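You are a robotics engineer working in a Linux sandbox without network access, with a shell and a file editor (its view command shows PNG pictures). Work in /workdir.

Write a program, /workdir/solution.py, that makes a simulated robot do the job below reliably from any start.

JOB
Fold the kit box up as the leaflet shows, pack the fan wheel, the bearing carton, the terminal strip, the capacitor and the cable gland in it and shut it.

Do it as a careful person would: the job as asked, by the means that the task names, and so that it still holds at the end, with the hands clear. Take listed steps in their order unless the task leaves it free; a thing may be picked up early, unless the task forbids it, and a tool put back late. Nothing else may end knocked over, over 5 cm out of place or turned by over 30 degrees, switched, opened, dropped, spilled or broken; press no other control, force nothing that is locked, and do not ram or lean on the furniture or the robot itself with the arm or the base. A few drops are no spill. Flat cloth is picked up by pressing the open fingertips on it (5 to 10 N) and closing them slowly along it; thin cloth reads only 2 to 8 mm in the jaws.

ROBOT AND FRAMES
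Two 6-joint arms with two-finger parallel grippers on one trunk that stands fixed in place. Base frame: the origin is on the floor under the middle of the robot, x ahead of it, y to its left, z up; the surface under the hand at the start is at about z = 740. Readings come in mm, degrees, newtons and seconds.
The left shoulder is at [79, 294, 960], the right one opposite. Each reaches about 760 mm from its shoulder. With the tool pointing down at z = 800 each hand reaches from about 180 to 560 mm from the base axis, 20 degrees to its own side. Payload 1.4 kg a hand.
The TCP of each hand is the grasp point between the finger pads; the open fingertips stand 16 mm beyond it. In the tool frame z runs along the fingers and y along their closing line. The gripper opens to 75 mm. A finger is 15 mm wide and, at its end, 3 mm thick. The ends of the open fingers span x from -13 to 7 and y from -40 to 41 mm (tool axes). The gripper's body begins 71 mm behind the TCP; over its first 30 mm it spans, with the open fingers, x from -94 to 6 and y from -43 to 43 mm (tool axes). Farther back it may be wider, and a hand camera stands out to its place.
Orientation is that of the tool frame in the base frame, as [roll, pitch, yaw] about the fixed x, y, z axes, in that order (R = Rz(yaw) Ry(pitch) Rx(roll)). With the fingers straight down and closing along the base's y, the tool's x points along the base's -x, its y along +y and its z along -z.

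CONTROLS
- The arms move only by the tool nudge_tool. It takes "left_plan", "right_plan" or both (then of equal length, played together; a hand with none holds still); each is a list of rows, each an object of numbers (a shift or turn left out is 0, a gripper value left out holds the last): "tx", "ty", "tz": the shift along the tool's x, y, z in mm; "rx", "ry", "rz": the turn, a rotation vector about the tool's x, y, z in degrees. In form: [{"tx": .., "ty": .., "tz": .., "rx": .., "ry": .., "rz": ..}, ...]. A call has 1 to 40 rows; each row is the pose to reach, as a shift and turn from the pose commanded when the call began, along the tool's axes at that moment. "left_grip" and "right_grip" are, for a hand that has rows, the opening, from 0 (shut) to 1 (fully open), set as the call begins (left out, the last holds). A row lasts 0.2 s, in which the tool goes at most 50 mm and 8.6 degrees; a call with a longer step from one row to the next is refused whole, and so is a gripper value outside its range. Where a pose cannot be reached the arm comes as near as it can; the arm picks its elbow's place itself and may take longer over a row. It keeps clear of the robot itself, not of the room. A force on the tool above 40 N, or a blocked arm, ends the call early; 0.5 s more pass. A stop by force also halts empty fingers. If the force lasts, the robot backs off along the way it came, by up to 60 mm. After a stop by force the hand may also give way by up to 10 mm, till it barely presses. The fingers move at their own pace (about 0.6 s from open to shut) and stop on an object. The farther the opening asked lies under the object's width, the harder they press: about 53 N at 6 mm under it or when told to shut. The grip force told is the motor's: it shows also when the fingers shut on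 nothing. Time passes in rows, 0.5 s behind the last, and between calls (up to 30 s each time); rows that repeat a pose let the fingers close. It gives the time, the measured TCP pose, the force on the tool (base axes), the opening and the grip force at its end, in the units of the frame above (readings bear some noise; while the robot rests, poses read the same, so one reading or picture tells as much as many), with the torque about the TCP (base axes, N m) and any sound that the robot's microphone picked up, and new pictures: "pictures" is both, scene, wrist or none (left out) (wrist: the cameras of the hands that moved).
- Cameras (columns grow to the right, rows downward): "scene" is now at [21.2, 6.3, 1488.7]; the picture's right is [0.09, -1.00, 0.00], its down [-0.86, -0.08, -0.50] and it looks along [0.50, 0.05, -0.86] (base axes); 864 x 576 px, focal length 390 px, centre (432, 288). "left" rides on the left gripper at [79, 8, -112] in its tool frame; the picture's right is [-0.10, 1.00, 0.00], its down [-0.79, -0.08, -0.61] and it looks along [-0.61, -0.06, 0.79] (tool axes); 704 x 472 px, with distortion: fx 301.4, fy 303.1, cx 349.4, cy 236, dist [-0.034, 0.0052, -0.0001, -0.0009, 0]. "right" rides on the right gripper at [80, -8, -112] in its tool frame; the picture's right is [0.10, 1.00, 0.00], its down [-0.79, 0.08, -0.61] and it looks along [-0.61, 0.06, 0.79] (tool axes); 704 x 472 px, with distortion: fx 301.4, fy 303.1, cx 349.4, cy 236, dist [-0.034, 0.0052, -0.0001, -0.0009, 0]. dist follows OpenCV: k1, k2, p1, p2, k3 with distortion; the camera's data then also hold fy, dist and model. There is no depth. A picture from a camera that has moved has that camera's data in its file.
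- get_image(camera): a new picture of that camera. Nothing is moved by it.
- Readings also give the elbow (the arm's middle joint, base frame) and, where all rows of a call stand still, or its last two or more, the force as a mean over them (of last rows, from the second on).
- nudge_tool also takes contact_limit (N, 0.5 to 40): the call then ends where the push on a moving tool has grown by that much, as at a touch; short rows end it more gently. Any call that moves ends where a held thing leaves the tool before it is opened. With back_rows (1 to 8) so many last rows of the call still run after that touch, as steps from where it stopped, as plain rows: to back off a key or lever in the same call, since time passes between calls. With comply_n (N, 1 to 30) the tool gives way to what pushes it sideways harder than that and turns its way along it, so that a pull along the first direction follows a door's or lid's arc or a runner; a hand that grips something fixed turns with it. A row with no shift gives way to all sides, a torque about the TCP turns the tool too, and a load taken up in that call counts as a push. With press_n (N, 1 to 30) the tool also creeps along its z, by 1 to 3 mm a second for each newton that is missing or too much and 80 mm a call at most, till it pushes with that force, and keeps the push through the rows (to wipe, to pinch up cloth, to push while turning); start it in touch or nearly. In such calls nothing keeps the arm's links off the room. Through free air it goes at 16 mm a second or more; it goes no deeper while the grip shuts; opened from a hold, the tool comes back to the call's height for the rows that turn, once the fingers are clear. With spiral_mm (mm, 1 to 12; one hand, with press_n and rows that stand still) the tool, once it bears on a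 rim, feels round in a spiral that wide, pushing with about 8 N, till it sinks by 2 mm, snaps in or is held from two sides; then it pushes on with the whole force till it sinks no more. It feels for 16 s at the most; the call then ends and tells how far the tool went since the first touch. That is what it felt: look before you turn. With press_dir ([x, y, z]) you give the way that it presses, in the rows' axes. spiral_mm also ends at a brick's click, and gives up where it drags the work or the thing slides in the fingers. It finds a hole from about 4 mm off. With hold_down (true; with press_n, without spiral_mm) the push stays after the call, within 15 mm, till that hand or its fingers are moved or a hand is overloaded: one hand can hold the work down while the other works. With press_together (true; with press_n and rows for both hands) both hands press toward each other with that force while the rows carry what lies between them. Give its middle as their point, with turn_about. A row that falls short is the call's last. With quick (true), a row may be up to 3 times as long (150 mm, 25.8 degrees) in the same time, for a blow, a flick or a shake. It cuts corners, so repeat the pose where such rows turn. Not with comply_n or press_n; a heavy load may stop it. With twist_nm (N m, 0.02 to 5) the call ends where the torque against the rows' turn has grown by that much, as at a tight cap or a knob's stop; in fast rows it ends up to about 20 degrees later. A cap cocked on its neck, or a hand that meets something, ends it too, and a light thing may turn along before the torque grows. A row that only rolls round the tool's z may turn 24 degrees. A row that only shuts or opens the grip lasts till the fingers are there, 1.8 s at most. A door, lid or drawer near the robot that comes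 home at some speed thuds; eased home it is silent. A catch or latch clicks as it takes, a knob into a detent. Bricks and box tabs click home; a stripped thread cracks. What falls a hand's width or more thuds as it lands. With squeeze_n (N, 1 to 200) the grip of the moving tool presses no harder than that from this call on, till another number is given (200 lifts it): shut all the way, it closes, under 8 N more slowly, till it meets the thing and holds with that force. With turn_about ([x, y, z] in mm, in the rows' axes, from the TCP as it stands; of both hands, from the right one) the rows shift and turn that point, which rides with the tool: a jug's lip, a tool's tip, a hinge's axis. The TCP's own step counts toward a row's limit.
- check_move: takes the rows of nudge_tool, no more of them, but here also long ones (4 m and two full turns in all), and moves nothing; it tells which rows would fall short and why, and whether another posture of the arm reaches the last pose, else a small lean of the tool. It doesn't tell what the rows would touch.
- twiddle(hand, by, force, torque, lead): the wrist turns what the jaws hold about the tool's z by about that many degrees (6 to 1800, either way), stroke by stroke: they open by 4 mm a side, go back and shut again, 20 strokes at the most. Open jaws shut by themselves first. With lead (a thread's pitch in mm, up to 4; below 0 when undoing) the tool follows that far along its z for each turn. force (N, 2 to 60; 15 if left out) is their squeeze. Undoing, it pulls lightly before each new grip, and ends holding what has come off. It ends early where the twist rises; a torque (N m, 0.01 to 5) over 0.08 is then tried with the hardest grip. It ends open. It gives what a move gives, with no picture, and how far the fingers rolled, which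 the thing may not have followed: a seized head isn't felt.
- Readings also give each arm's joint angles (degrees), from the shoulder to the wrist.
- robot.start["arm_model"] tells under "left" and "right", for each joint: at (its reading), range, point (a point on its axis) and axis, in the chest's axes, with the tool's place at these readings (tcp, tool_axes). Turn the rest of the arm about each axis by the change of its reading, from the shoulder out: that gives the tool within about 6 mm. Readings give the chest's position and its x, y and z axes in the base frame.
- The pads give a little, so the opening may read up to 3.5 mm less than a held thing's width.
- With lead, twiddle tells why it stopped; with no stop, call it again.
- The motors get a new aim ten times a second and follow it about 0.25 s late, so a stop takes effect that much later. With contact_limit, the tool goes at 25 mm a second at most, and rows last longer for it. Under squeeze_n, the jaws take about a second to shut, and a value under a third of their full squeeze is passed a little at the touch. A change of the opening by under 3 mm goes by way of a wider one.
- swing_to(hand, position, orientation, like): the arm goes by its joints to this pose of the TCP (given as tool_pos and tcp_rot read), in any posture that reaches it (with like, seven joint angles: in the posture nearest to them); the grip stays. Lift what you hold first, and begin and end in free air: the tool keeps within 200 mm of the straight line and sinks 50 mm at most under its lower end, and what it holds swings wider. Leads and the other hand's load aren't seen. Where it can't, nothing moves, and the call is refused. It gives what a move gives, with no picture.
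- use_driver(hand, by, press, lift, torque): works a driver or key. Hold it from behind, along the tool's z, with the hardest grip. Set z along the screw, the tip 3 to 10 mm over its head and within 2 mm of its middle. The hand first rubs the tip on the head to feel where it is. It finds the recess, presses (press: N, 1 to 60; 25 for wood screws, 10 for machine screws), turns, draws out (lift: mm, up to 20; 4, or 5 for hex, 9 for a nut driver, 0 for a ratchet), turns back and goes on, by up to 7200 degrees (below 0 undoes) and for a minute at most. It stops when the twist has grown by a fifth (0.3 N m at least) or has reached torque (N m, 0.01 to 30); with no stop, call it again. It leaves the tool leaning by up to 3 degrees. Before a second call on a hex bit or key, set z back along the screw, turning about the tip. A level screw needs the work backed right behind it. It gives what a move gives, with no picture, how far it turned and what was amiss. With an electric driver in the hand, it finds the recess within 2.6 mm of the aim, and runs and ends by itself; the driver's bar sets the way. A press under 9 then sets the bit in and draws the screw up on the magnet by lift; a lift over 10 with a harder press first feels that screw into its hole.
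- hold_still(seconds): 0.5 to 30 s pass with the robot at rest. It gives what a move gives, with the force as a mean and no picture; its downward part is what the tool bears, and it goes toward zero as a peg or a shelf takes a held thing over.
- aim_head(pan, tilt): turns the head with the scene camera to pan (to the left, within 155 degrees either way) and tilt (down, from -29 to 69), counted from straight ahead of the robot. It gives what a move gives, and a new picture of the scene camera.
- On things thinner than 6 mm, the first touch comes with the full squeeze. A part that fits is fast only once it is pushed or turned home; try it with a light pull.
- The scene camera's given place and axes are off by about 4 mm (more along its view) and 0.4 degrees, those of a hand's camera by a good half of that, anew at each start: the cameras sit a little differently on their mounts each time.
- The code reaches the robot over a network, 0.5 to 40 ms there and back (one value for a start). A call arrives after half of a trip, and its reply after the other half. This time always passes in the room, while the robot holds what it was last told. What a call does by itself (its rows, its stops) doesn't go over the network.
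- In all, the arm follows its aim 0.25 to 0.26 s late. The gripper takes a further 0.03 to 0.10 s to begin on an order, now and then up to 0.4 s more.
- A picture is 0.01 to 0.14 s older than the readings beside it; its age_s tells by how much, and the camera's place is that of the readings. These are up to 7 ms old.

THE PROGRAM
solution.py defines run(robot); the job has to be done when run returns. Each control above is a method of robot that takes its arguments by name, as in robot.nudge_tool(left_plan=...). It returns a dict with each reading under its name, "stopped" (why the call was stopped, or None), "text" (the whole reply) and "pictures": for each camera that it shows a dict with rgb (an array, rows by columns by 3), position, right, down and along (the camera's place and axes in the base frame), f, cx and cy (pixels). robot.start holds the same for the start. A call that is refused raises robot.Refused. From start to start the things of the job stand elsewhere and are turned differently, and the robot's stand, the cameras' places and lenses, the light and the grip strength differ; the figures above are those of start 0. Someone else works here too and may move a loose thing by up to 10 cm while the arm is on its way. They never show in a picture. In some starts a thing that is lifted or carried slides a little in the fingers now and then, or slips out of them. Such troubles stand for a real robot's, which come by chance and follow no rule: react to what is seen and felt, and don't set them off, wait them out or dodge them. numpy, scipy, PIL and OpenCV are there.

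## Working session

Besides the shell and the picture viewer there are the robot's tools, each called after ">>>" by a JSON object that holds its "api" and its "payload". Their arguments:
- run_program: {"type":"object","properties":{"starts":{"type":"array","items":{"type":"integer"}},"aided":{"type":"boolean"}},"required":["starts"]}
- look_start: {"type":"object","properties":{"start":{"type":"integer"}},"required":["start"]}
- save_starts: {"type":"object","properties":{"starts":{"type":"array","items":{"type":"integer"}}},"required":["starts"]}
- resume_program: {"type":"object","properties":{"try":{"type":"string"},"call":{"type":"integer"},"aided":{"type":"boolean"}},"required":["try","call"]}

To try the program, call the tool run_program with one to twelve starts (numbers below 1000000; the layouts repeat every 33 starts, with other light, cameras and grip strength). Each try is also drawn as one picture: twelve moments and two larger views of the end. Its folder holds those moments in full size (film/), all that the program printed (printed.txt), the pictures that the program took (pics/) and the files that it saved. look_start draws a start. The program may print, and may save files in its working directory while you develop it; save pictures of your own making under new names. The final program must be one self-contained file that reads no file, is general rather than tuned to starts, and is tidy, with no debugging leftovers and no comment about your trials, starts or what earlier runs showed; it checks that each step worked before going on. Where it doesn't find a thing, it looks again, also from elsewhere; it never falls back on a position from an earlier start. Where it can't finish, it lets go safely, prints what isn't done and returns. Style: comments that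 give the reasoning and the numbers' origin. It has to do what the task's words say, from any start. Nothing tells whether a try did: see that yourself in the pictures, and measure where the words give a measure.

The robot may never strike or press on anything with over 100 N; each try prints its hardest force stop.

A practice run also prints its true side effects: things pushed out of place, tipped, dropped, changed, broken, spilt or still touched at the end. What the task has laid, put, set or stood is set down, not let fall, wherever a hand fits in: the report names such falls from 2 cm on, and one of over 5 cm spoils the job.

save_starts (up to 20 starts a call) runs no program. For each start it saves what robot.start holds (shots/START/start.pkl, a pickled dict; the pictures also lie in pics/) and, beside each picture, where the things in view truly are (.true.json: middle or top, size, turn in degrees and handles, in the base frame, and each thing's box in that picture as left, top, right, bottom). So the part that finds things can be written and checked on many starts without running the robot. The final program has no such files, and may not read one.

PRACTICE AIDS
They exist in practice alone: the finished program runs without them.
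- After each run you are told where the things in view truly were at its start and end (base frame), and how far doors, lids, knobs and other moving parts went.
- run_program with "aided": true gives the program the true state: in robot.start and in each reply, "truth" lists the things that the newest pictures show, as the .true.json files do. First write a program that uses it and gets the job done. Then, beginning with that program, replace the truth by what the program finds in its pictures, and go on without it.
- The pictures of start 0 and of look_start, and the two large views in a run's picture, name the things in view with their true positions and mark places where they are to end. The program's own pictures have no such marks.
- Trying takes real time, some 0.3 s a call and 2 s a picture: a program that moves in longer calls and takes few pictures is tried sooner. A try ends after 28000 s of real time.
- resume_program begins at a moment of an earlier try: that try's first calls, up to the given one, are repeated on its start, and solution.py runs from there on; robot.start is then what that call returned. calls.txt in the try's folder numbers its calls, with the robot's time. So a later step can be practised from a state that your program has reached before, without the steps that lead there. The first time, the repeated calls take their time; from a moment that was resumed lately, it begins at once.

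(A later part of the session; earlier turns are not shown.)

```bash
cd /workdir; cat src/g_folds.py; cat src/k_run.py
```

```text
# ---------------------------------------------------------------------------------- folding
# All aims are in the box frame.  A crease springs back to about half the angle that it was bent
# to (0.6 of it from 140 degrees on), so each is bent far beyond where it is to stay, and held
# there for some seconds.  The forces include 2 N for the friction in the joints.

class Across:
    """Aims in the upright plane across a crease, with the fingers closing in that plane.

    `out` is the distance outward from the crease.  With a `lean` above 0 the fingers point
    outward, and so the hand lies inward.
    """

    def __init__(self, hand, point, outward):
        self.hand, self.point, self.outward = hand, np.r_[point[:2], 0.0], np.array(outward, float)
        along = np.cross(self.outward, UP)
        self.camera_side = along * np.sign(along @ hand.towards_shoulder(self.point))

    def closing(self, lean):
        return self.outward * cos(lean) + UP * sin(lean)

    def aim(self, out, z, lean=0, push=(0, 0), jaw=0, bearer=1):
        """Puts the outer finger there (the inner one for a jaw below 0), pushing outward and up.

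        `bearer` tells where the push acts: 1 at this finger, -1 at the other, 0 between them.
        """
        half = self.closing(lean) * jaw / 2
        force = push[0] * self.outward + push[1] * UP
        return pointing(self.point + out * self.outward + z * UP - half,
                        self.outward * sin(lean) - UP * cos(lean), self.camera_side,
                        force, np.cross(bearer * half, force))

    def under(self, angle, radius, lean, force):
        """Pushes square on the underside of a panel that stands at an angle."""
        return self.aim(radius * cos(angle) + CARD * sin(angle),
                        CARD / 2 + radius * sin(angle) - CARD * cos(angle), lean,
                        (-force * sin(angle), force * cos(angle)))

    @property
    def lean(self):
        fingers = self.hand.now[:3, 2]
        return bearing(-fingers[2], fingers @ self.outward)

    def finger(self, which):
        """How far out and how high the outer (1) or the inner fingertip (-1) is."""
        tip = self.hand.now[:3, 3] + which * self.closing(self.lean) * self.hand.jaw / 2
        return (tip - self.point) @ self.outward, tip[2]


def hold_down(hand, place, force, jaw, lean=28, twist=0):
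    """Presses the fingertips on flat card, leaning to the hand's own side to leave the other room.

    With a `twist` the hand's body is turned that far away from the robot.
    """
    aim = pointing([*place, CARD], -hand.outward * sin(lean) - UP * cos(lean), hand.outward)
    aim = Aim(aim.frame @ pose(rotation(-twist * hand.side * UP)))
    hand.reach(aim.raised(9), 90, grip=jaw)
    hand.go(aim.pushing(-2 * UP), aim.pushing(force), speed=25)


def slide_box(rig, route):
    """Slides the blank along a route of poses, with the fingertips of both hands pressed on it.

    The fingers grip card better (0.65) than the card grips the table (0.42), and 250 mm apart
    they can turn it too.
    """
    # The card slips a little under the fingers, and so turns by an eighth less than they do.
    start, heading = route[0], route[len(route) // 2]["heading"]
    moves = [inverse(start.frame) @ box.frame
             @ pose(rotation((box["heading"] - start["heading"]) / 8 * UP)) for box in route]
    spots = {hand: 125 * hand.side * np.array([sin(heading), cos(heading)])
             for hand in rig.hands.values()}
    near = None
    if max(start["left side"], start["right side"]) > 20:
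        # With the sides up, one hand presses behind the other, between the walls and ears.
        # Nearer than 262 mm its body would meet the robot's.
        front = max(-91, *((262 - box["x"]) / max(cos(box["heading"]), 0.3) for box in route))
        near = rig.left if wrap(heading) < 9 else rig.right
        spots = {near: (min(front, 0), 15 * near.side), near.other: (165, -45 * near.side)}
    press, paths = 10, {}
    for hand, spot in spots.items():
        places = [apply(move, [*spot, CARD]) for move in moves]
        drags = [0 * UP, *(0.55 * press * unit(step) for step in np.diff(places, axis=0))]
        own = hand.side * rig.frame[1, :3]
        # The near hand leans to its own side, to let the other arm pass.
        leans = [0.48 * own if hand is near else 0.3 * hand.towards_shoulder(p) for p in places]
        paths[hand] = [hand.eased(pointing(place, -lean - UP, own, drag - press * UP))
                       for place, lean, drag in zip(places, leans, drags)]
        hand.reach(paths[hand][0].raised(9), 90, grip=0)
    rig.move({hand: [path[0].pushing(-2 * UP), path[0]] for hand, path in paths.items()}, speed=25)
    rig.move(paths, speed=60)
    # The soft arms trail by about 4 mm for each newton that is missing.
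    trail = {hand: (hand.aim.frame - hand.now)[:3, 3] * [1, 1, 0] for hand in paths}
    if max(map(np.linalg.norm, trail.values())) > 11:
        rig.move({hand: [hand.aim.pushing(hand.aim.load[0] + trail[hand] / 5)] for hand in paths})
    ends = {hand: Aim(hand.now) for hand in paths}
    rig.move({hand: [end, end.raised(10), hand.eased(end.at_height(85))]
              for hand, end in ends.items()}, speed=120, push=5)


def start_side(plane):
    """Gives a flat side wall its first bend, so that a fingertip gets under it.

    One finger presses the floor down while the other catches the wall's cut edge; squeezing and
    rolling the hand about the pressing finger then lifts that edge.
    """
    hand, tilt = plane.hand, 0

    def press(out, lean, force, bearer, inward, jaw=JAW):
        return plane.aim(out, CARD, lean + tilt, (-inward, -force), -jaw, bearer)

    hand.go(plane.aim(52, 12, -7, jaw=JAW), speed=150, grip=JAW)
    hand.go(plane.aim(52, 0, -7, (0, -2), JAW), plane.aim(44, 0, -7, (-4, -2), JAW), speed=15)
    # The edge as it is felt is surer than as it was seen.
    plane.point += plane.outward * np.clip(plane.finger(1)[0] - 42.2, -6, 6)
    inner = plane.finger(1)[0] - JAW
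    hand.go(press(inner, -2, 6, -0.2, 4), press(inner, -2, 25, 0, 4), speed=25, push=4)
    tilt = plane.lean + 2
    hand.go(press(inner, -2, 25, 0.5, 6), grip=0, squeeze=8)
    hand.go(press(inner, -2, 25, 0.6, 6), press(inner, -2, 25, 1, 6), press(inner, 1, 25, 1, 6),
            turn=2, grip=0, squeeze=17)
    hand.go(press(inner, 19, 25, 1, 5, 71), turn=2, grip=0, squeeze=22)
    caught = plane.finger(1)[0] > 20
    hand.rig.wait(2)
    hand.go(press(inner, 19, 4, 1, 0, 71), push=8, grip=JAW, squeeze=200)
    hand.go(plane.aim(15, 35, 10), plane.aim(50, 35, -10), speed=120, turn=8)
    return caught


def fold_side(hand, angle):
    """Folds up the side wall on this hand's side, which now stands at `angle`."""
    plane = Across(hand, SIDEWAYS * hand.outward, hand.outward)
    hand.swing(plane.aim(14, 80))
    hold_down(hand.other, (15, -70 * hand.side), 3 * hand.outward - 20 * UP, 52)
    for _ in range(4):
        if angle < 8 and not start_side(plane):
            continue
        hand.go(plane.aim(60, 55 if angle > 8 else 35, -10), plane.aim(56, 12, -27),
                speed=100, turn=8, grip=0)
        hand.go(plane.aim(52, 1, -27, (0, -1.5)), speed=15)
        hand.go(plane.aim(43, 1, -27, (-3, -1)), plane.aim(42, 1, -27, (-6.5, -1)),
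                plane.aim(38, 12, -27, (-7, 2)), plane.under(50, 34, -25, 5.5), speed=30)
        if plane.finger(1)[0] > 12:             # else the finger has slipped over the wall
            break
        hand.go(plane.aim(20, 45, -10), plane.aim(52, 45, -10), speed=100)
        angle = 0
    else:
        raise Trouble("the side wall's edge slips off the finger")
    hand.go(*(plane.under(a, radius, -15, force) for a, radius, force in (
        (75, 31, 5), (90, 31, 5), (105, 31, 5.5), (120, 28, 6), (135, 26, 7.5), (153, 26, 13))))
    hand.rig.wait(10)
    hand.go(plane.under(120, 31, -15, 3), plane.under(100, 31, -15, 1), plane.aim(25, 35, -15),
            plane.aim(25, 90, -5), speed=80)
    hand.other.rise()


def straighten_side(hand, angle):
    """Pushes a side wall that has sagged outward a little past upright."""
    plane = Across(hand, SIDEWAYS * hand.outward, hand.outward)
    hand.reach(plane.aim(22 + 45 * cos(angle), 32, -10), 90, grip=0)
    hand.go(plane.aim(6, 32, -10, (-0.5, 0)), plane.aim(0, 32, -10, (-1.5, 0)), speed=80)
    hand.rig.wait(2)
    hand.go(plane.aim(30, 32, -10), plane.aim(30, 90, -10), speed=120)


def fold_ear(hand, end):
    """Sweeps an ear (`end`: -1 front, 1 back) round its upright crease with the shut fingers."""
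    def normal(angle):
        return np.array([-end * sin(angle), -hand.side * cos(angle), 0])

    def aim(angle, force=0, radius=33):
        turned = max(angle, 0)
        place = (np.array([end * 63.2, hand.side * SIDEWAYS, 14]) + radius * normal(angle - 90)
                 - normal(angle) * (5.5 + end))
        # Leaning back lets the tip push, and not the wedge above it on the ear's top edge.
        back = np.interp(turned, [0, 70], [15, 4] if end > 0 else [27, 13])
        lean = about(place, back * np.cross(normal(turned), UP))
        if end > 0:
            upright = pointing(place, -UP, normal(45 + 0.7 * turned), force * normal(angle))
            return hand.eased(Aim(lean @ upright.frame, *upright.load))
        # Leaning along a front ear keeps the hand off the robot's body, and then off the other hand.
        along = np.interp(turned, [55, 100], [np.interp(root[0], [250, 345], [33, 0]), 16])
        lean = lean @ about(place, along * np.cross(normal(turned - 90), UP))
        # The fingers turn with the ear as far as the wrist allows.
        for facing in np.arange(max(turned, 22), 180, 2):
            frame = lean @ pointing(place, -UP, normal(facing + 90)).frame
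            if hand.arm.room(hand.rig.frame @ frame) > 3:
                break
        return Aim(frame, force * normal(angle))

    root = apply(hand.rig.frame, [end * 63.2, hand.side * SIDEWAYS, 0])
    top = 137 if end > 0 else 146               # where the fingers meet the side wall
    hand.reach(aim(-38, radius=38), 80, grip=0)
    hand.go(*(aim(a, np.interp(a, [-15, 10], [0, 1.6])) for a in np.linspace(-30, top, 15)),
            speed=60, turn=8)
    hand.rig.wait(5)
    hand.go(*(aim(a, np.interp(a, [100, top], [0, 1.6])) for a in np.linspace(top, 70, 7)[1:]),
            *(hand.eased(aim(70).at_height(z)) for z in (45, 80)), speed=100, turn=8)


def fold_ears(hand, ends):
    hold_down(hand.other, (0, -66 * hand.side), -18 * UP, 40)
    for end in ends:
        fold_ear(hand, end)
    hand.other.rise()


def tip_over_wall(holder, end):
    """Gives the front (`end` -1) or back wall (1) its first bend.

    These are too long to be pinched up.  One hand holds the wall flat on the table, and the other
    takes the tray by a side wall and tips it up over that crease.
    """
    hand, top = holder.other, 44
    near = V * np.sign(hand.towards_shoulder(np.zeros(3))[1])
    grasp = np.array([-25.0 * end, 0, 20])
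    plane = Across(hand, grasp + SIDEWAYS * near, near)
    plane.camera_side = hand.outward

    def pinch(z=20):
        return plane.aim(1, z).moved(about(grasp, -37 * end * V))

    def tipped(angle, force):
        aim = pinch().moved(about([end * BACK, 0, CARD / 2], end * angle * V))
        return aim.pushing(force * np.array([end * sin(angle + 12), 0, cos(angle + 12)]))

    hand.swing(pinch(95))
    hand.go(pinch(), speed=120, grip=35)
    hold_down(holder, (85 * end, -12 * near[1]), -23 * UP, 0, lean=39, twist=50)
    hand.go(pinch(), grip=0, squeeze=200)
    # One aim more is checked than is used, to keep a margin to the other arm.
    way = hand.feasible([tipped(5, 2)] + [tipped(a, 4) for a in (12, 20, 28, 35, 38, 41, top, 46)])
    hand.go(*way[:-1] or way, speed=80)
    hand.rig.wait(3)
    hand.go(tipped(35, 2), tipped(0.6 * top, 2), speed=80)
    holder.go(Aim(holder.aim.frame), push=8)
    holder.go(holder.aim.moved(pose(place=50 * holder.outward + 100 * UP)), speed=150)
    hand.go(*(tipped(a, 0) for a in np.linspace(0.5 * top, 0, 4)), speed=80)
    hand.go(pinch(), grip=30)
    hand.go(pinch(100), speed=150)


def seat_tabs(hand):
    """Presses on the double front wall's inner edge, which drives its tabs into their slots."""
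    plane = Across(hand, (-BACK + 7, 0), -U)
    hand.reach(plane.aim(0, 58), 90, grip=0)
    hand.go(plane.aim(0, 50, 0, (0, -2)), plane.aim(0, 48, 0, (0, -18)))
    hand.rise()


def roll_front(hand):
    """Lifts the front wall, rolls it over the ears and pinches it till its tabs are in the slots."""
    plane, jaw, clicks = Across(hand, (-BACK, 0), -U), 48, hand.rig.clicks

    def rolling(angle, radius=33, force=9):
        """The inner finger on the inner wall, which is `angle` on from the upright front wall."""
        middle, last = 88 + angle / 2, 88 + angle
        out = WALL * cos(88) + 6.9 * cos(middle) + radius * cos(last) + 1.5 * sin(last)
        z = 1.5 + WALL * sin(88) + 6.9 * sin(middle) + radius * sin(last) - 1.5 * cos(last)
        push = last + min(0, 0.3 * (60 - angle))
        return plane.aim(out + 3 * max(0, cos(angle)), z, 0,
                         (-force * sin(push), force * cos(push)), -jaw)

    hand.swing(plane.aim(110, 90, -12))
    hold_down(hand.other, (40, 0), [-2, 0, -23], 12, lean=32)
    hand.go(plane.aim(110, 22, -12), speed=150, grip=0)
    hand.go(plane.aim(92, 24, -12, (-2, 0)), plane.aim(82, 40, -12, (-5, 2)),
            plane.aim(63, 62, -8, (-5, 1)), plane.aim(37, 79, 0, (-4.5, 0)))
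    # The outer finger now keeps the front wall upright, and the inner one rolls the rest over.
    hand.go(plane.aim(13, 81, 0, (-4.5, -1), -jaw), rolling(15, force=5), rolling(25, force=8),
            grip=jaw)
    hand.go(rolling(45), rolling(65), rolling(90), rolling(110), rolling(128, 36),
            plane.aim(-27, 18, 0, (4, -8), -jaw), plane.aim(-25, 11, 0, (6, -8), -jaw))
    hand.go(plane.aim(-4, 12, 0, (0, -2)), speed=60, grip=0, squeeze=200)
    hand.rig.wait(2)
    # The tabs now stand over their slots.  Under a light grip the fingers slide down the two
    # walls, and drag the inner one down into the slots.
    hand.go(plane.aim(-4, 11, 0, (0, -4)), grip=0, squeeze=17)
    hand.go(plane.aim(-4, 6, 0, (0, -26)), push=2)
    hand.rig.wait(3)
    hand.go(plane.aim(-4, 6, 0, (0, -6)), push=6)
    hand.go(plane.aim(-4, 6, 0, (0, -6)), grip=40, squeeze=200)
    hand.go(plane.aim(-4, 12), plane.aim(-4, 75), speed=120)
    hand.other.rise()
    if hand.rig.clicks < clicks + 2:            # one for each tab; a press on top may yet seat them
        hand.other.park()
        seat_tabs(hand)




def run(robot):
    job = Job(robot)
    steps = job.steps()
    for count, (_, step, *arguments) in enumerate(steps):
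        try:
            step(*arguments)
        except Trouble as trouble:
            job.let_go()
            with suppress(Trouble):
                job.rig.park()
            print(f"Stopped: {trouble}. Not done: {'; '.join(rest[0] for rest in steps[count:])}.")
            return
    print("The box is folded, packed and shut.")
```

```bash
cd /workdir; cat dev/k.sh; sh dev/k.sh 102_start22 300 345 220 | head -90
```

```text
#!/bin/sh
# k.sh DIR from to [width] [strip-regex]: compact log
awk -v a=$2 -v b=$3 '{ if ($1 ~ /^[0-9]+$/) n=$1; if ($1=="==") n=$2; if (n>=a && n<=b && $1!="took" && (($2!="swing" && $2!="get_i" && $2!="hold_") || /STOP|sound|click/)) print }' /workdir/runs/$1/log.txt | sed -E "s/ nudge / /; s/\.([] ])/\1/g; s/rot\[[-01 ]*\] //g; s/ [lr][bf]e=[0-9]*//g; s/ [lr]s=(8[5-9]|9[0-2])//g; s/the force on the tool passed.*/40N/; s/approached as far as the arm can//; s/${5:-@@}//g" | cut -c1-${4:-170}
300 tip_over_wall:1382 |l aim[-73 -112 84] got[-69.8 -109.8 82.9] F[-1 -1 0] jaw30.4
  OBS (369,-10,-88) fw=90 wt=80 iw=99 bw=19 ag0.97  ERR x-14 y+4 h+0
== 303 turn the box back
305 carry_box:1542 |r aim[-63 0 24] got[-67 -1.2 25.6] F[1 -1 0] jaw35.9
306 carry_box:1543 |r aim[-63 0 24] got[-64.9 -1.3 23.8] F[0 0 0] jaw8.5
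307 carry_box:1546 |r aim[-20 -146 25] got[-20.6 -145.8 23.7] F[1 -1 0] jaw8.5
308 carry_box:1548 |r aim[-20 -146 25] got[-19.1 -147 23.7] F[-1 0 0] jaw33.6
309 carry_box:1549 |r aim[-6 -147 83] got[-2.9 -147.8 79 ] F[2 -2 0] jaw33.6
  OBS (285,7,-1) fw=90 wt=80 iw=99 bw=18 ag0.84  ERR x-13 y+4 h+0
313 seat_tabs:1388 |l aim[-60 0 58] got[-60.1 -1 61.1] F[0 -1 -1] jaw0.2
314 seat_tabs:1389 |l aim[-60 0 48] got[-61.2 0.6 46.9] F[0 1 -16] jaw0.2
315 seat_tabs:1390 |l aim[-60 0 48] got[-60.5 1.4 49.3] F[0 2 0] jaw0.2
316 seat_tabs:1390 |l aim[-60 0 95] got[-60.5 1 95.3] F[0 0 1] jaw0.2
  OBS (285,7,-1) fw=90 wt=80 iw=99 bw=18 ag0.84  ERR x-13 y+4 h+0
== 318 raise the back wall and the lid
320 hold_down:1199 |l aim[-20 -45 12] got[-20.3 -45.7 13.8] F[0 0 0] jaw30.2
321 hold_down:1200 |l aim[-20 -45 3] got[-27.4 -35.7 -0.8] rot[3 1 0] F[1 0 -25] jaw30.1
323 pinch:1471 |r aim[170 -164 55] got[171.4 -163.8 56.5] F[2 0 -1] jaw39.7
324 pinch:1472 |r aim[169 -127 34] got[170.7 -128.7 36.3] F[0 1 -1] jaw39.7
325 pinch:1473 |r aim[169 -127 34] got[169.8 -128 37.8] F[-1 1 -2] jaw2.0
326 raise_lid:1498 |r aim[58 -125 109] got[60.6 -127.2 104.5] rot[0 3 -1] F[-4 2 1] jaw2.0
329 let_go:1745 |l aim[-27 -35 -1] got[-24.9 -41.9 6 ] rot[-2 0 0] F[1 0 -3] jaw43.8
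331 let_go:1745 |r aim[54 -123 104] got[56 -124.7 104.4] F[-1 0 0] jaw16.0
332 let_go:1752 |l aim[-26 -16 95] got[-29.3 -16 93.1] F[1 0 1] jaw43.8
333 let_go:1752 |r aim[35 -163 168] got[32.1 -164.2 166.2] F[0 -1 1] jaw16.2
  OBS (260,14,-21) fw=90 wt=80 iw=99 bw=37 l=3 ag0.80  ERR x-11 y+4 h+0 rw-13 rbe+5
338 carry_box:1542 |r aim[-63 0 24] got[-62.8 -0.6 82.3] F[0 1 0] jaw36.2 right hand out of reach, : row 2 (row 2: the arm would meet the robot's body; short by 6.0 mm and 0.0 degrees) STOP stopped in row 2 (right hand):
340 let_go:1745 |r aim[-63 -1 82] got[-62.7 -1.1 82.1] F[1 0 0] jaw49.9
341 let_go:1752 |r aim[-63 -11 181] got[-61.9 -12.3 176.7] F[1 2 0] jaw49.9
  OBS (260,14,-21) fw=90 wt=80 iw=99 bw=38 l=2 ag0.81  ERR x-11 y+4 h+0 rw-13 rbe+5
345 carry_box:1542 |r aim[-63 0 24] got[-62.7 1.5 80 ] F[1 -1 0] jaw36.0 right hand out of reach, : row 1 (row 1: the arm would meet the robot's body; short by 9.0 mm and 0.0 degrees)
```

```bash
cd /workdir; cat dev/full.py; ls dev; cat dev/harness.py
```

```text
"""whole-job dry run (no physics): catches Python errors and unreachable aims.  full.py RUN START"""
import sys,glob,traceback,time; sys.path.insert(0,'/workdir/dev')
from dry import *
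import dry
from harness import mend
kit.agreement=lambda *a:1; kit.print=lambda *a: None; Hand.feasible=lambda s,a:a
PH=kit.press_home; kit.press_home=lambda *a:(PH(*a),True)[1]
Job.fitted=lambda s,b,sc:b
SW=Hand.swing; TJ=Hand.turn_joints; det=[]
def tj(s,a):
    fr=sys._getframe(1); L=fr.f_locals
    if 'ways' in L and len(L['ways'])>1: det.append('%s[%s %s %.0f>%.0f/%.0f]'%(fr.f_back.f_code.co_name,s.name[0],[round(x) for x in (L['first'].frame[2,3]-L['start'].frame[2,3],L['last'].frame[2,3]-L['aim'].frame[2,3])],L['ways'][0][0],max(w[0] for w in L['ways']),L['wanted']))
    TJ(s,a)
Hand.turn_joints=tj
BP=np.array([[x,y,z] for x in (-94,-60,-30,6) for y in (-43,0,43) for z in (-87,-130,-175,-220)]+[[x,y,z] for x in (50,100) for y in(-28,28) for z in(-108,-155)])
MV=Rig.move; hh=[]
def mv(s,paths,**k):
    MV(s,paths,**k); A,B=(Aim(h.arm.forward(h.posture)[0]) for h in s.hands.values())
    hh.append(min(clearance(A,0,apply(B.frame,BP)),clearance(B,0,apply(A.frame,BP))))
Rig.move=mv
def go(runno,start):
    f=sorted(glob.glob(f'/workdir/runs/{runno}_start{start}/job*.pkl'),key=lambda p:int(p.split('job')[-1][:-4]))
    first,job=pickle.load(open(f[3],'rb')); mend(job); d=f[3].rsplit('/',1)[0]; job.locked=False; job.rig.clicks=0
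    p=pickle.load(open(sorted(glob.glob(d+'/p0[0-5]*_scene.pkl'))[-1],'rb')); job.view=View(p,camera_pose(p)@p['err']); rig=job.rig
    job.table.wide|=(paint([np.argwhere(job.table.top)])>0)&(MAP_X<480)
    rig.call=lambda *a,**k: rec.append(None); view=job.view; rig.look=lambda g:(rig.park(),view)[1]
    L=job.locate; cur=[None]
    job.locate=lambda part: L(part) if part.place is None else None
    T=job.take; S=job.set_down
    def take(part,cw): _,facing,*_=job.grasps(part,cw)[0]; JW[0]=part.width(facing); cur[0]=facing; return T(part,cw)
    def sd(part,hand,way,aim,*a): S(part,hand,way,aim,*a); part.yaw+=bearing(*aim.frame[:2,0])-cur[0]
    job.take=take; job.set_down=sd
    Across.outer_finger=property(lambda s:42 if abs(s.point[1])>100 else 0)
    out=[str([round(job.stand(*SIDES_AT)[k]) for k in POSE])]
    for name,step,*args in job.steps()[first:]:
        rec.clear(); det.clear(); hh.clear(); JW[0]=9 if 'shut' not in name else 60; e=''
        try: step(*args)
        except Trouble as t: e=str(t)
        except Exception: print(name,traceback.format_exc()[-600:]); sys.exit()
        R=[r for r in rec if r]
        if R:
            w=min(R); x=min(r[5] for r in R)
            if e or w[0]<2 or x<165 or det or min(hh)<HH: out.append('  %s: %.0f%s%d@%s%d x%.0f hh%.0f %s %s'%(name,*w[:5],x,min(hh),e,' '.join(det)))
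        elif e: out.append(name+' '+e)
    print(start,'\n'.join(out))
import os; HH=float(os.environ.get('HH',0))
for s in sys.argv[2:]: go(sys.argv[1],s)
__pycache__
blank_mean.npy
blank_med.png
cal24.pkl
cal3.pkl
calfit1.py
calfit2.py
calres13.pkl
calres2.pkl
calres24.pkl
calres29.pkl
calres8.pkl
dry.py
ed.py
feas.py
fg.py
fing.py
flatfit.py
fp.py
full.py
geom.py
go.sh
harness.py
hp.py
k.sh
kin.py
kit.py
l.sh
lg.py
lidk.py
mk.sh
mont.py
ob.py
pc.py
pin.py
probe.py
rect.py
rig.py
s2.py
s3.py
s4.py
s5.py
sp.py
st.py
steps.py
steps_f.py
steps_old.py
survey.py
sv.py
t.py
t.sh
top.py
tp.py
util.py
v.py
vt.py
wt.py
"""dev harness: logging, truth comparison, resume"""
import sys,os,glob,pickle,time,traceback,warnings; sys.path.insert(0,'/workdir/dev'); warnings.filterwarnings('ignore')
import numpy as np, kit
from kit import *
np.set_printoptions(precision=1,suppress=True,linewidth=200)
AB={c:''.join(w[0] for w in c.split()) for c in CREASES}; TN={'left lid wing':'left wing','right lid wing':'right wing','lid flap':'flap'}
def fmt(b): return '(%.0f,%.0f,%.0f) '%(b['x'],b['y'],wrap(b['heading']))+' '.join('%s=%.0f'%(AB[c],b[c]) for c in CREASES if abs(b[c])>2)
def tru(T):
    o={}
    for t in T or []:
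        n=t['name'][8:]
        if t['name']=='kit box': o.update(x=t['centre'][0],y=t['centre'][1],heading=t['yaw']+90)
        elif 'now' in t: o[TN.get(n,n)]=t['now']
    return o
class Spy:
    def __init__(s,robot,n): s.r=robot; s.n=n; s.start=robot.start; s.Refused=robot.Refused; s.job=None; s.truth=None; s.film=False; s.log=open('log.txt','w',buffering=1)
    def __getattr__(s,k):
        def f(**a):
            if s.film and k=='nudge_tool': a['pictures']='both' if a.get('pictures') else 'scene'
            s.n+=1; r=getattr(s.r,k)(**a); j=s.job; line='%d %s'%(s.n,k[:5])
            for c,p in (r.get('pictures') or {}).items():
                pickle.dump(dict(p,truth=r.get('truth'),err=j.rig.camera_error,box=j.box and j.box.values),open(f'p{s.n:03d}_{c}.pkl','wb'))
                if c=='scene': s.truth=r.get('truth')
            if 'left_tool_pos' in r:
                j.rig.readings.update(r); fr=sys._getframe(1); names=[]
                while fr and len(names)<1:
                    if fr.f_code.co_name not in('call','move','go','swing','turn_joints','reach','rise','park','look','wait','<lambda>') : names.append('%s:%d'%(fr.f_code.co_name,fr.f_lineno))
                    fr=fr.f_back
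                line+=' '+names[0]
                for h in j.rig.hands.values():
                    if h.name+'_plan' in a:
                        n=h.now; line+=' |%s aim%s got%s rot%s F%s jaw%.1f'%(h.name[0],h.aim.frame[:3,3].round().astype(int),n[:3,3],turn_of(n@inverse(h.aim.frame)).round().astype(int),(-np.array(h.reading('ft_force'))@j.rig.frame[:3,:3]).round().astype(int),h.jaw)
                if s.film and r.get('truth'): line+=' '+' '.join(('%s=%.1f' if k in('wall top','front wall') else '%s=%.0f')%(AB.get(k,k[0]),v) for k,v in tru(r['truth']).items() if abs(v)>2)
            extra=[l[:220] for l in r['text'].split('\n') if l.split(':')[0] not in r or 'heard' in l or 'out of reach' in l]
            if r.get('stopped'): extra.append('STOP '+r['stopped'])
            s.log.write(' '.join(line.split()+extra).replace('[ ','[')+'\n')
            return r
        return f
def mend(job):
    if not hasattr(job,'gaze'): job.gaze=np.array([0,58]); job.rig.gaze=(0,58); job.lid_home=False; job.rig.obstacles=job.box.skin()
    return job
def run(robot,resume=None,stop=None,film=(),patch=None):
    """resume=(run,call) or {start-key:(run,call)}"""
    first=0
    if resume:
        first,job=pickle.load(open('/workdir/runs/%s/job%d.pkl'%resume,'rb')); spy=Spy(robot,resume[1]); job.rig.robot=spy; job.rig.readings.update(robot.start); job.rig.clicks=0
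    if resume: mend(job)
    if not resume: spy=Spy(robot,0); job=Job(spy)
    spy.job=job; ob=Job.observe
    def observe(self,*a,**k):
        ob(self,*a,**k); T=tru(spy.truth); e=Edges(self.box,self.view).found()
        spy.log.write('  OBS %s ag%.2f  ERR %s\n'%(fmt(self.box),np.nanmean(e),' '.join('%s%+.0f'%(AB.get(k,k[0]),wrap(self.box[k]-v) if k=='heading' else self.box[k]-v) for k,v in T.items() if k in POSE or abs(self.box[k]-v)>3.5)))
    Job.observe=observe
    if patch: patch(job)
    out=[]
    for i,(name,step,*args) in list(enumerate(job.steps()))[first:]:
        job.rig.robot=None; v=job.view; job.view=None; keep=job.rig.readings.pop('pictures',None); pickle.dump((i,job),open(f'job{spy.n}.pkl','wb')); job.rig.robot=spy; job.view=v
        if stop and stop in name: break
        if job.view is None and i: job.view=job.rig.look(job.gaze)
        spy.film=any(f in name for f in film); n0=spy.n; t=time.time(); c=time.process_time(); spy.log.write('== %d %s\n'%(n0,name))
        try: step(*args)
        except Exception as e:
            print('FAILED',name,'@%d'%n0,'call',spy.n,repr(e) if isinstance(e,Trouble) else traceback.format_exc()[-700:]); break
        finally: spy.log.write('   took %d calls %.0fs cpu %.0fs\n'%(spy.n-n0,time.time()-t,time.process_time()-c))
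    print('end',job.box and fmt(job.box))
def offset(du=0,dz=0):
    """pretend that the front hand's calibration is off during the tuck"""
    def patch(job):
        f=kit.tuck_flap
        def g(front,back,*a):
            front.point=front.point+[du,0,dz]; f(front,back,*a); front.point=front.point-[du,0,dz]
        kit.tuck_flap=g
    return patch
def tabs(job):
    def shut(self):
        p=Across(job.left,(-BACK,0),-U); h=p.hand
        h.reach(p.aim(-7,58),90,grip=0)
        for f in (10,20,30):
            h.go(p.aim(-7,50,0,(0,-2)),p.aim(-7,48,0,(0,-f)))
            h.go(p.aim(-7,56),push=8)
        h.go(p.aim(-4,60),grip=30); h.go(p.aim(-4,25)); h.go(p.aim(-4,25),grip=0,squeeze=17)
        h.go(p.aim(-4,15,0,(0,-26)),push=2); h.go(p.aim(-4,15,0,(0,-6)),push=6); h.go(p.aim(-4,15,0,(0,-6)),grip=30,squeeze=200); h.go(p.aim(-4,75))
    Job.shut=shut
```

```bash
cd /workdir; sh dev/k.sh 102_start23 300 400 200 | grep -A45 "raise the back" | head -70; ls runs/102_start22 | head -30
```

```text
calls.txt
film
film.png
job0.pkl
job103.pkl
job127.pkl
job156.pkl
job208.pkl
job215.pkl
job246.pkl
job264.pkl
job285.pkl
job30.pkl
job303.pkl
job318.pkl
job4.pkl
job57.pkl
job69.pkl
job79.pkl
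log.txt
p003_scene.pkl
p004_scene.pkl
p006_left.pkl
p008_left.pkl
p010_left.pkl
p012_left.pkl
p014_left.pkl
p016_left.pkl
p018_left.pkl
p020_left.pkl
```

```bash
cd /workdir; cat dev/dry.py; grep -E "^==|OBS|STOP" runs/102_start23/log.txt | tail -42 | cut -c1-200; cat runs/102_start23/printed.txt | head
```

```text
"""kinematic dry run of the primitives: least joint room per step, for the arm models of several starts"""
import sys,pickle; sys.path.insert(0,'/workdir/dev')
import kit; from kit import *
np.set_printoptions(precision=0,suppress=True,linewidth=200)
class Fake:
    Refused=KeyError
    def __init__(s,start): s.start=start
rec=[]
def setup(start):
    rig=Rig(Fake(pickle.load(open(f'/workdir/shots/{start}/start.pkl','rb'))))
    rig.call=lambda *a,**k: rec.append(None)
    return rig
Hand.now=property(lambda s:s.aim.frame); JW=[3]; Hand.jaw=property(lambda s:JW[0])
def note(h,goal,q):
    L=h.arm.limits; m=np.minimum(q-L[:,0],L[:,1]-q); m[2]=min(m[2],q[2]-20); miss=np.linalg.norm((h.arm.true_pose(q)-goal.frame)[:3,3])
    fr=sys._getframe(2)
    while fr.f_code.co_name in('move','go','swing','turn_joints','tj','mv','reach','rise','<dictcomp>','nc','sw','both','pinch','unpinch'): fr=fr.f_back
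    if fr.f_code.co_name=='park': return
    P=apply(goal.frame,[[x,y,z] for x in (-94,6) for y in (-43,43) for z in (-87,-117,-150)]+[[100,y,z] for y in(-25,25) for z in(-108,-150)]); low=P[P[:,2]<862]
    rec.append((m.min() if miss<1 else -miss,h.name[0],int(m.argmin()),fr.f_code.co_name,fr.f_lineno,low[:,0].min() if len(low) else 999))
NC=Hand.command_for
def nc(s,g,q): r=NC(s,g,q); note(s,g,r[0]); return r
Hand.command_for=nc
def run(rig,at,name,f,jaw=3):
    rec.clear(); rig.frame=on_table(*at); JW[0]=jaw; e=''
    for h in rig.hands.values(): h.park()
    try: f()
    except Trouble as t: e=str(t)
    R=[r for r in rec if r]; w=min(R); return '%s:%dc %.0f%s%d@%s%d x%.0f %s'%(name,len(rec)-len(R),*w[:5],min(r[5] for r in R),e)
if __name__=='__main__':
  for s in map(int,sys.argv[1:]):
    rig=setup(s); l,r=rig.left,rig.right; print(s,l.arm.points[0],r.arm.points[0])
    B=lambda at,**k: Box({q.replace('_',' '):v for q,v in k.items()}).at(*at)
    route=lambda a,b:[B(np.array(a)+t*(np.array(b)-a)) for t in np.linspace(0,1,13)]
    for a in [(FRONT_AT,'tipF',lambda:tip_over_wall(l,-1)),(FRONT_AT,'roll',lambda:roll_front(l)),(FRONT_AT,'tipB',lambda:tip_over_wall(r,1)),
      (FRONT_AT,'carry',lambda:carry_box(r,route(FRONT_AT,PACK_AT)),9),(PACK_AT,'raise',lambda:raise_lid(r,B(PACK_AT,back_wall=15))),
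      (PACK_AT,'wingL',lambda:fold_wing(l,B(PACK_AT,back_wall=44,lid=31))),(PACK_AT,'wingR',lambda:fold_wing(r,B(PACK_AT,back_wall=38,lid=31))),
      (PACK_AT,'flap',lambda:fold_flap(r,B(PACK_AT,back_wall=36,lid=32))),(PACK_AT,'carry',lambda:carry_box(r,route(PACK_AT,SHUT_AT)),9),(SHUT_AT,'shut',lambda:shut_lid(l,r),60)]:
        print('  ',run(rig,*a))
== 199 straighten the left side
== 199 straighten the right side
  OBS (386,11,1) ls=84 lfe=79 lbe=92 rs=85 rfe=82 rbe=89 ag0.98  ERR x-8 y+0 h-0
== 206 turn the front wall to the left hand
  OBS (385,-25,-83) ls=85 lfe=83 lbe=91 rs=80 rfe=83 rbe=90 ag0.93  ERR x-8 y-1 h-0
== 217 bend the front wall
  OBS (384,-22,-83) fw=19 ls=85 lfe=80 lbe=93 rs=84 rfe=82 rbe=90 ag0.95  ERR x-8 y-1 h-0
== 235 roll the front wall over
  OBS (385,-18,-83) fw=86 wt=79 iw=99 ls=91 lfe=85 lbe=93 rs=85 rfe=87 rbe=90 ag0.93  ERR x-8 y-1 h-0
== 256 bend the back wall
  OBS (384,-21,-83) fw=90 wt=80 iw=99 bw=16 ls=89 lfe=90 lbe=92 rs=89 rfe=90 rbe=88 ag0.88  ERR x-9 y-0 h-0
== 274 turn the box back
  OBS (349,6,-1) fw=90 wt=80 iw=99 bw=14 ls=89 lfe=90 lbe=93 rs=89 rfe=90 rbe=91 ag0.84  ERR x-8 y+0 h+0
  OBS (349,7,-1) fw=90 wt=80 iw=99 bw=14 ls=89 lfe=90 lbe=92 rs=89 rfe=90 rbe=91 ag0.85  ERR x-8 y+1 h+0
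== 289 raise the back wall and the lid
  OBS (344,11,-2) fw=90 wt=80 iw=99 bw=10 ls=89 lfe=90 lbe=93 rs=89 rfe=90 rbe=91 ag0.86  ERR x-8 y+1 h-0
  OBS (339,14,-3) fw=90 wt=80 iw=99 bw=10 ls=89 lfe=90 lbe=93 rs=89 rfe=90 rbe=91 ag0.87  ERR x-8 y-0 h-0 lbe+4
  OBS (340,14,-3) fw=90 wt=80 iw=99 bw=38 l=39 ls=89 lfe=90 lbe=93 rs=89 rfe=90 rbe=90 ag0.88  ERR x-8 y+1 h-0 rw-12 lbe+4
== 340 fold in the left wing
  OBS (340,16,-2) fw=90 wt=80 iw=99 bw=32 l=40 ls=89 lfe=90 lbe=94 lw=87 rs=89 rfe=90 rbe=90 ag0.88  ERR x-8 y+1 h-0 rw-12 lbe+5
== 359 fold in the right wing
  OBS (338,15,-4) fw=90 wt=80 iw=99 bw=26 l=42 ls=89 lfe=90 lbe=93 lw=87 rs=89 rfe=90 rbe=91 rw=87 ag0.88  ERR x-9 y-0 h+0
== 378 fold the flap
  OBS (339,14,-4) fw=90 wt=80 iw=99 bw=20 l=46 f=56 ls=89 lfe=90 lbe=92 lw=87 rs=89 rfe=90 rbe=91 rw=88 ag0.86  ERR x-8 y+0 h+0
== 396 pack the fan wheel
  OBS (339,14,-4) fw=90 wt=80 iw=99 bw=21 l=46 f=56 ls=89 lfe=90 lbe=93 lw=87 rs=89 rfe=90 rbe=91 rw=88 ag0.85  ERR x-8 y+0 h+0
== 408 pack the bearing carton
414 nudge set_down:1908 |l aim[325 9 805] got[390.5 242.2 776.2] rot[0 0 55] F[-2 0 0] jaw9.4 STOP stopped in row 8 (left hand): the held thing left the tool; the commanded pose is now the measured on
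  OBS (339,14,-4) fw=90 wt=80 iw=99 bw=21 l=46 f=56 ls=89 lfe=90 lbe=93 lw=87 rs=89 rfe=90 rbe=91 rw=88 ag0.86  ERR x-8 y+0 h+0
  OBS (339,14,-4) fw=90 wt=80 iw=99 bw=21 l=46 f=56 ls=89 lfe=90 lbe=92 lw=87 rs=89 rfe=90 rbe=91 rw=88 ag0.86  ERR x-8 y+0 h+0
== 434 pack the terminal strip
  OBS (339,14,-4) fw=90 wt=80 iw=99 bw=21 l=46 f=56 ls=89 lfe=90 lbe=93 lw=87 rs=89 rfe=90 rbe=91 rw=88 ag0.85  ERR x-8 y+0 h+0
== 446 pack the capacitor
  OBS (339,14,-4) fw=90 wt=80 iw=99 bw=21 l=46 f=56 ls=89 lfe=90 lbe=95 lw=87 rs=89 rfe=90 rbe=91 rw=88 ag0.85  ERR x-8 y+0 h+0
== 458 pack the cable gland
  OBS (339,14,-4) fw=90 wt=80 iw=99 bw=21 l=46 f=55 ls=89 lfe=90 lbe=95 lw=87 rs=89 rfe=90 rbe=91 rw=88 ag0.85  ERR x-8 y+0 h+0
== 470 check the packing
== 473 turn the lid to the right hand
  OBS (375,-20,-88) fw=90 wt=80 iw=99 bw=35 l=26 f=54 ls=89 lfe=90 lbe=89 lw=93 rs=89 rfe=90 rbe=86 rw=82 ag0.90  ERR x-9 y+1 h-0 rw-4 lw+6
  OBS (375,-20,-88) fw=90 wt=80 iw=99 bw=35 l=26 f=53 ls=89 lfe=90 lbe=89 lw=93 rs=89 rfe=90 rbe=85 rw=82 ag0.90  ERR x-9 y+1 h-0 rw-4 lw+6
== 490 shut the lid
== 514 press the lid home
raising the lid: the right hand cannot reach; looking again
raising the lid: the right hand cannot reach; looking again
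packing the bearing carton: stopped in row 8 (left hand): the held thing left the tool; the commanded pose is now the measured one; looking again
end (375,7,-89) fw=90 wt=80 iw=99 bw=84 l=91 f=82 ls=89 lfe=90 lbe=92 lw=88 rs=89 rfe=90 rbe=80 rw=88
```

```bash
cd /workdir; cat src/a_geom.py src/b_box.py
```

```text
"""Fold the kit box as the leaflet shows, pack the five parts and shut the lid.

Units are mm, degrees and newtons.  The box frame has its origin on the table under the middle of
the box's floor; u points to the lid, v to the left of that, z up.
"""
import re
from contextlib import suppress
from itertools import product

import cv2
import numpy as np
from scipy.ndimage import binary_fill_holes, map_coordinates
from scipy.optimize import least_squares
from scipy.spatial.transform import Rotation
from scipy.stats.qmc import Halton

TABLE_Z = 740.0
HANDS = ("left", "right")
SIDE = {"left": 1, "right": -1}
OTHER = {"left": "right", "right": "left"}
U, V, UP = np.eye(3)


class Trouble(Exception):
    """Something did not go as planned."""


class Refusal(Trouble):
    """The robot has refused a call, and nothing has moved."""


# ---------------------------------------------------------------------------------- geometry

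def sin(angle):
    return np.sin(np.radians(angle))


def cos(angle):
    return np.cos(np.radians(angle))


def bearing(x, y):
    return np.degrees(np.arctan2(y, x))


def wrap(angle):
    return (angle + 180) % 360 - 180


def unit(vector):
    return np.asarray(vector, float) / (np.linalg.norm(vector) + 1e-9)


def rotation(vector):
    """Matrix of a rotation vector in degrees."""
    return cv2.Rodrigues(np.radians(np.asarray(vector, float)))[0]


def turn_of(matrix):
    """Rotation vector in degrees of a matrix or a pose."""
    return np.degrees(cv2.Rodrigues(matrix[:3, :3].copy())[0].ravel())


def pose(matrix=np.eye(3), place=(0, 0, 0)):
    result = np.eye(4)
    result[:3, :3], result[:3, 3] = matrix, place
    return result


def small_pose(six):
    """Pose from a shift and a rotation vector."""
    return pose(rotation(six[3:]), six[:3])


def six_of(frame):
    return np.r_[frame[:3, 3], turn_of(frame)]


def inverse(frame):
    return pose(frame[:3, :3].T, -frame[:3, :3].T @ frame[:3, 3])


def apply(frame, points):
    return np.asarray(points, float) @ frame[:3, :3].T + frame[:3, 3]


def about(point, vector):
    """Rotation about an axis through a point."""
    matrix = rotation(vector)
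    return pose(matrix, point - matrix @ np.asarray(point, float))


def shifted(frame, shift):
    return pose(frame[:3, :3], frame[:3, 3] + shift)


def between(start, end, share):
    turn = rotation(share * turn_of(inverse(start) @ end))
    return pose(start[:3, :3] @ turn, start[:3, 3] + share * (end - start)[:3, 3])


def on_table(x, y, heading):
    return pose(rotation(heading * UP), [x, y, TABLE_Z])


# ---------------------------------------------------------------------------------- the box

CARD = 3.0                                  # the card's thickness; the creases lie halfway up
BACK, SIDEWAYS = 66.5, 111.5                # the creases round the floor, in u and v
WALL, LID = 45.2, 122.9                     # from crease to crease


class Panel:
    """One stiff piece of the flat blank: its crease, its cut edges and the piece it hangs on."""

    def __init__(self, parent, crease, cuts, corners=()):
        self.parent = parent
        points = np.array([*crease, *corners, *(p for line in cuts for p in line)], float)
        self.outline = cv2.convexHull(points.astype("float32"))[:, 0].astype(float)
        middle = self.outline.mean(0)
        self.normals = np.array([self.outward(a, b, middle)[:2] for a, b in
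                                 zip(self.outline, np.roll(self.outline, -1, 0))])
        self.reach = (self.normals * self.outline).sum(1)
        self.pivot = np.r_[points[0], CARD / 2]
        self.axis = np.cross(UP, self.outward(points[0], points[1], middle))
        # Marks to look for, 5 mm apart: place, direction out of the panel, cut edge or crease.
        self.marks = []
        for line in cuts + [crease] * (parent is not None):
            for a, b in zip(np.array(line, float), np.array(line[1:], float)):
                count = int(np.linalg.norm(b - a) / 5)
                for share in (np.arange(count) + 0.5) / max(count, 1):
                    self.marks.append([*(a + share * (b - a)), CARD / 2,
                                       *self.outward(a, b, middle), line is not crease])
        grid = np.mgrid[-170:280:16, -160:161:16].reshape(2, -1).T
        inner = grid[(grid @ self.normals.T <= self.reach).all(1)]
        self.skin = np.array([mark[:3] for mark in self.marks] + [[*p, CARD / 2] for p in inner])

    @staticmethod
    def outward(a, b, middle):
        normal = unit([b[1] - a[1], a[0] - b[0], 0])
        return normal * np.sign(normal[:2] @ (a - middle))


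def blank_panels():
    """The blank as measured in pictures of it lying flat, parents first."""
    def across(u, v):
        return [(u, -v), (u, v)]

    def ends(*line):
        return [list(line), [(u, -v) for u, v in line]]

    tabbed = [(-118.5, 108.8), (-162.2, 106.5), (-162.2, 79), (-165.3, 77), (-165.3, 47),
              (-162.2, 45), (-162.2, 0)]
    panels = {
        "floor": Panel(None, across(BACK, SIDEWAYS), [], across(-BACK, SIDEWAYS)),
        "front wall": Panel("floor", across(-BACK, 111.5), ends((-BACK, 111.5), (-111.6, 111.5))),
        "wall top": Panel("front wall", across(-111.6, 108), [], across(-118.5, 108)),
        "inner wall": Panel("wall top", across(-118.5, 108.8), ends(*tabbed)),
        "back wall": Panel("floor", across(BACK, 111.5), ends((BACK, 111.5), (111.7, 111.5))),
        "lid": Panel("back wall", across(111.7, 107), [], across(234.6, 107)),
        "flap": Panel("lid", across(234.6, 102.5),
                      ends((234.6, 102.5), (271.3, 90.4), (271.3, 0))),
    }
    for hand, s in SIDE.items():
        side = hand + " side"
        panels[side] = Panel("floor", [(-63.2, s * SIDEWAYS), (63.2, s * SIDEWAYS)],
                             [[(-63.2, s * 156.5), (63.2, s * 156.5)]])
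        for name, root, corner, end in ((" front ear", -63.2, -104, -123.5),
                                        (" back ear", 63.2, 97, 115)):
            cut = [(root, s * 115), (end, s * 115), (end, s * 145), (corner, s * 155),
                   (root, s * 155)]
            panels[hand + name] = Panel(side, [cut[0], cut[-1]], [cut])
        cut = [(u, s * v) for u, v in ((117, 107), (121, 120), (135, 133), (157, 145), (214, 145),
                                       (227.3, 107))]
        panels[hand + " wing"] = Panel("lid", [cut[0], cut[-1]], [cut])
    return panels


PANELS = blank_panels()
CREASES = list(PANELS)[1:]
MARKS = np.array([mark for panel in PANELS.values() for mark in panel.marks])
OWNER = np.array([i for i, panel in enumerate(PANELS.values()) for _ in panel.marks])


class Box:
    """Where the box stands (x, y, heading of u) and how far each crease is folded."""

    KEYS = ["x", "y", "heading"] + CREASES

    def __init__(self, values=None):
        self.values = {**dict.fromkeys(self.KEYS, 0.0), **(values or {})}

    def __getitem__(self, key):
        return self.values[key]

    def but(self, changes):
        return Box({**self.values, **changes})

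    def at(self, x, y, heading):
        return self.but({"x": x, "y": y, "heading": heading})

    @property
    def frame(self):
        return on_table(self["x"], self["y"], self["heading"])

    def panel_frames(self):
        """For each panel, what takes it from the flat blank to its place in the base frame."""
        frames = {"floor": self.frame}
        for name in CREASES:
            panel = PANELS[name]
            frames[name] = frames[panel.parent] @ about(panel.pivot, panel.axis * self[name])
        return np.array(list(frames.values()))

    def outlines(self):
        return [apply(frame, np.c_[panel.outline, np.full(len(panel.outline), CARD / 2)])
                for frame, panel in zip(self.panel_frames(), PANELS.values())]

    def skin(self):
        """Points all over the card, for keeping the hands off it."""
        return np.concatenate([apply(frame, panel.skin)
                               for frame, panel in zip(self.panel_frames(), PANELS.values())])
```

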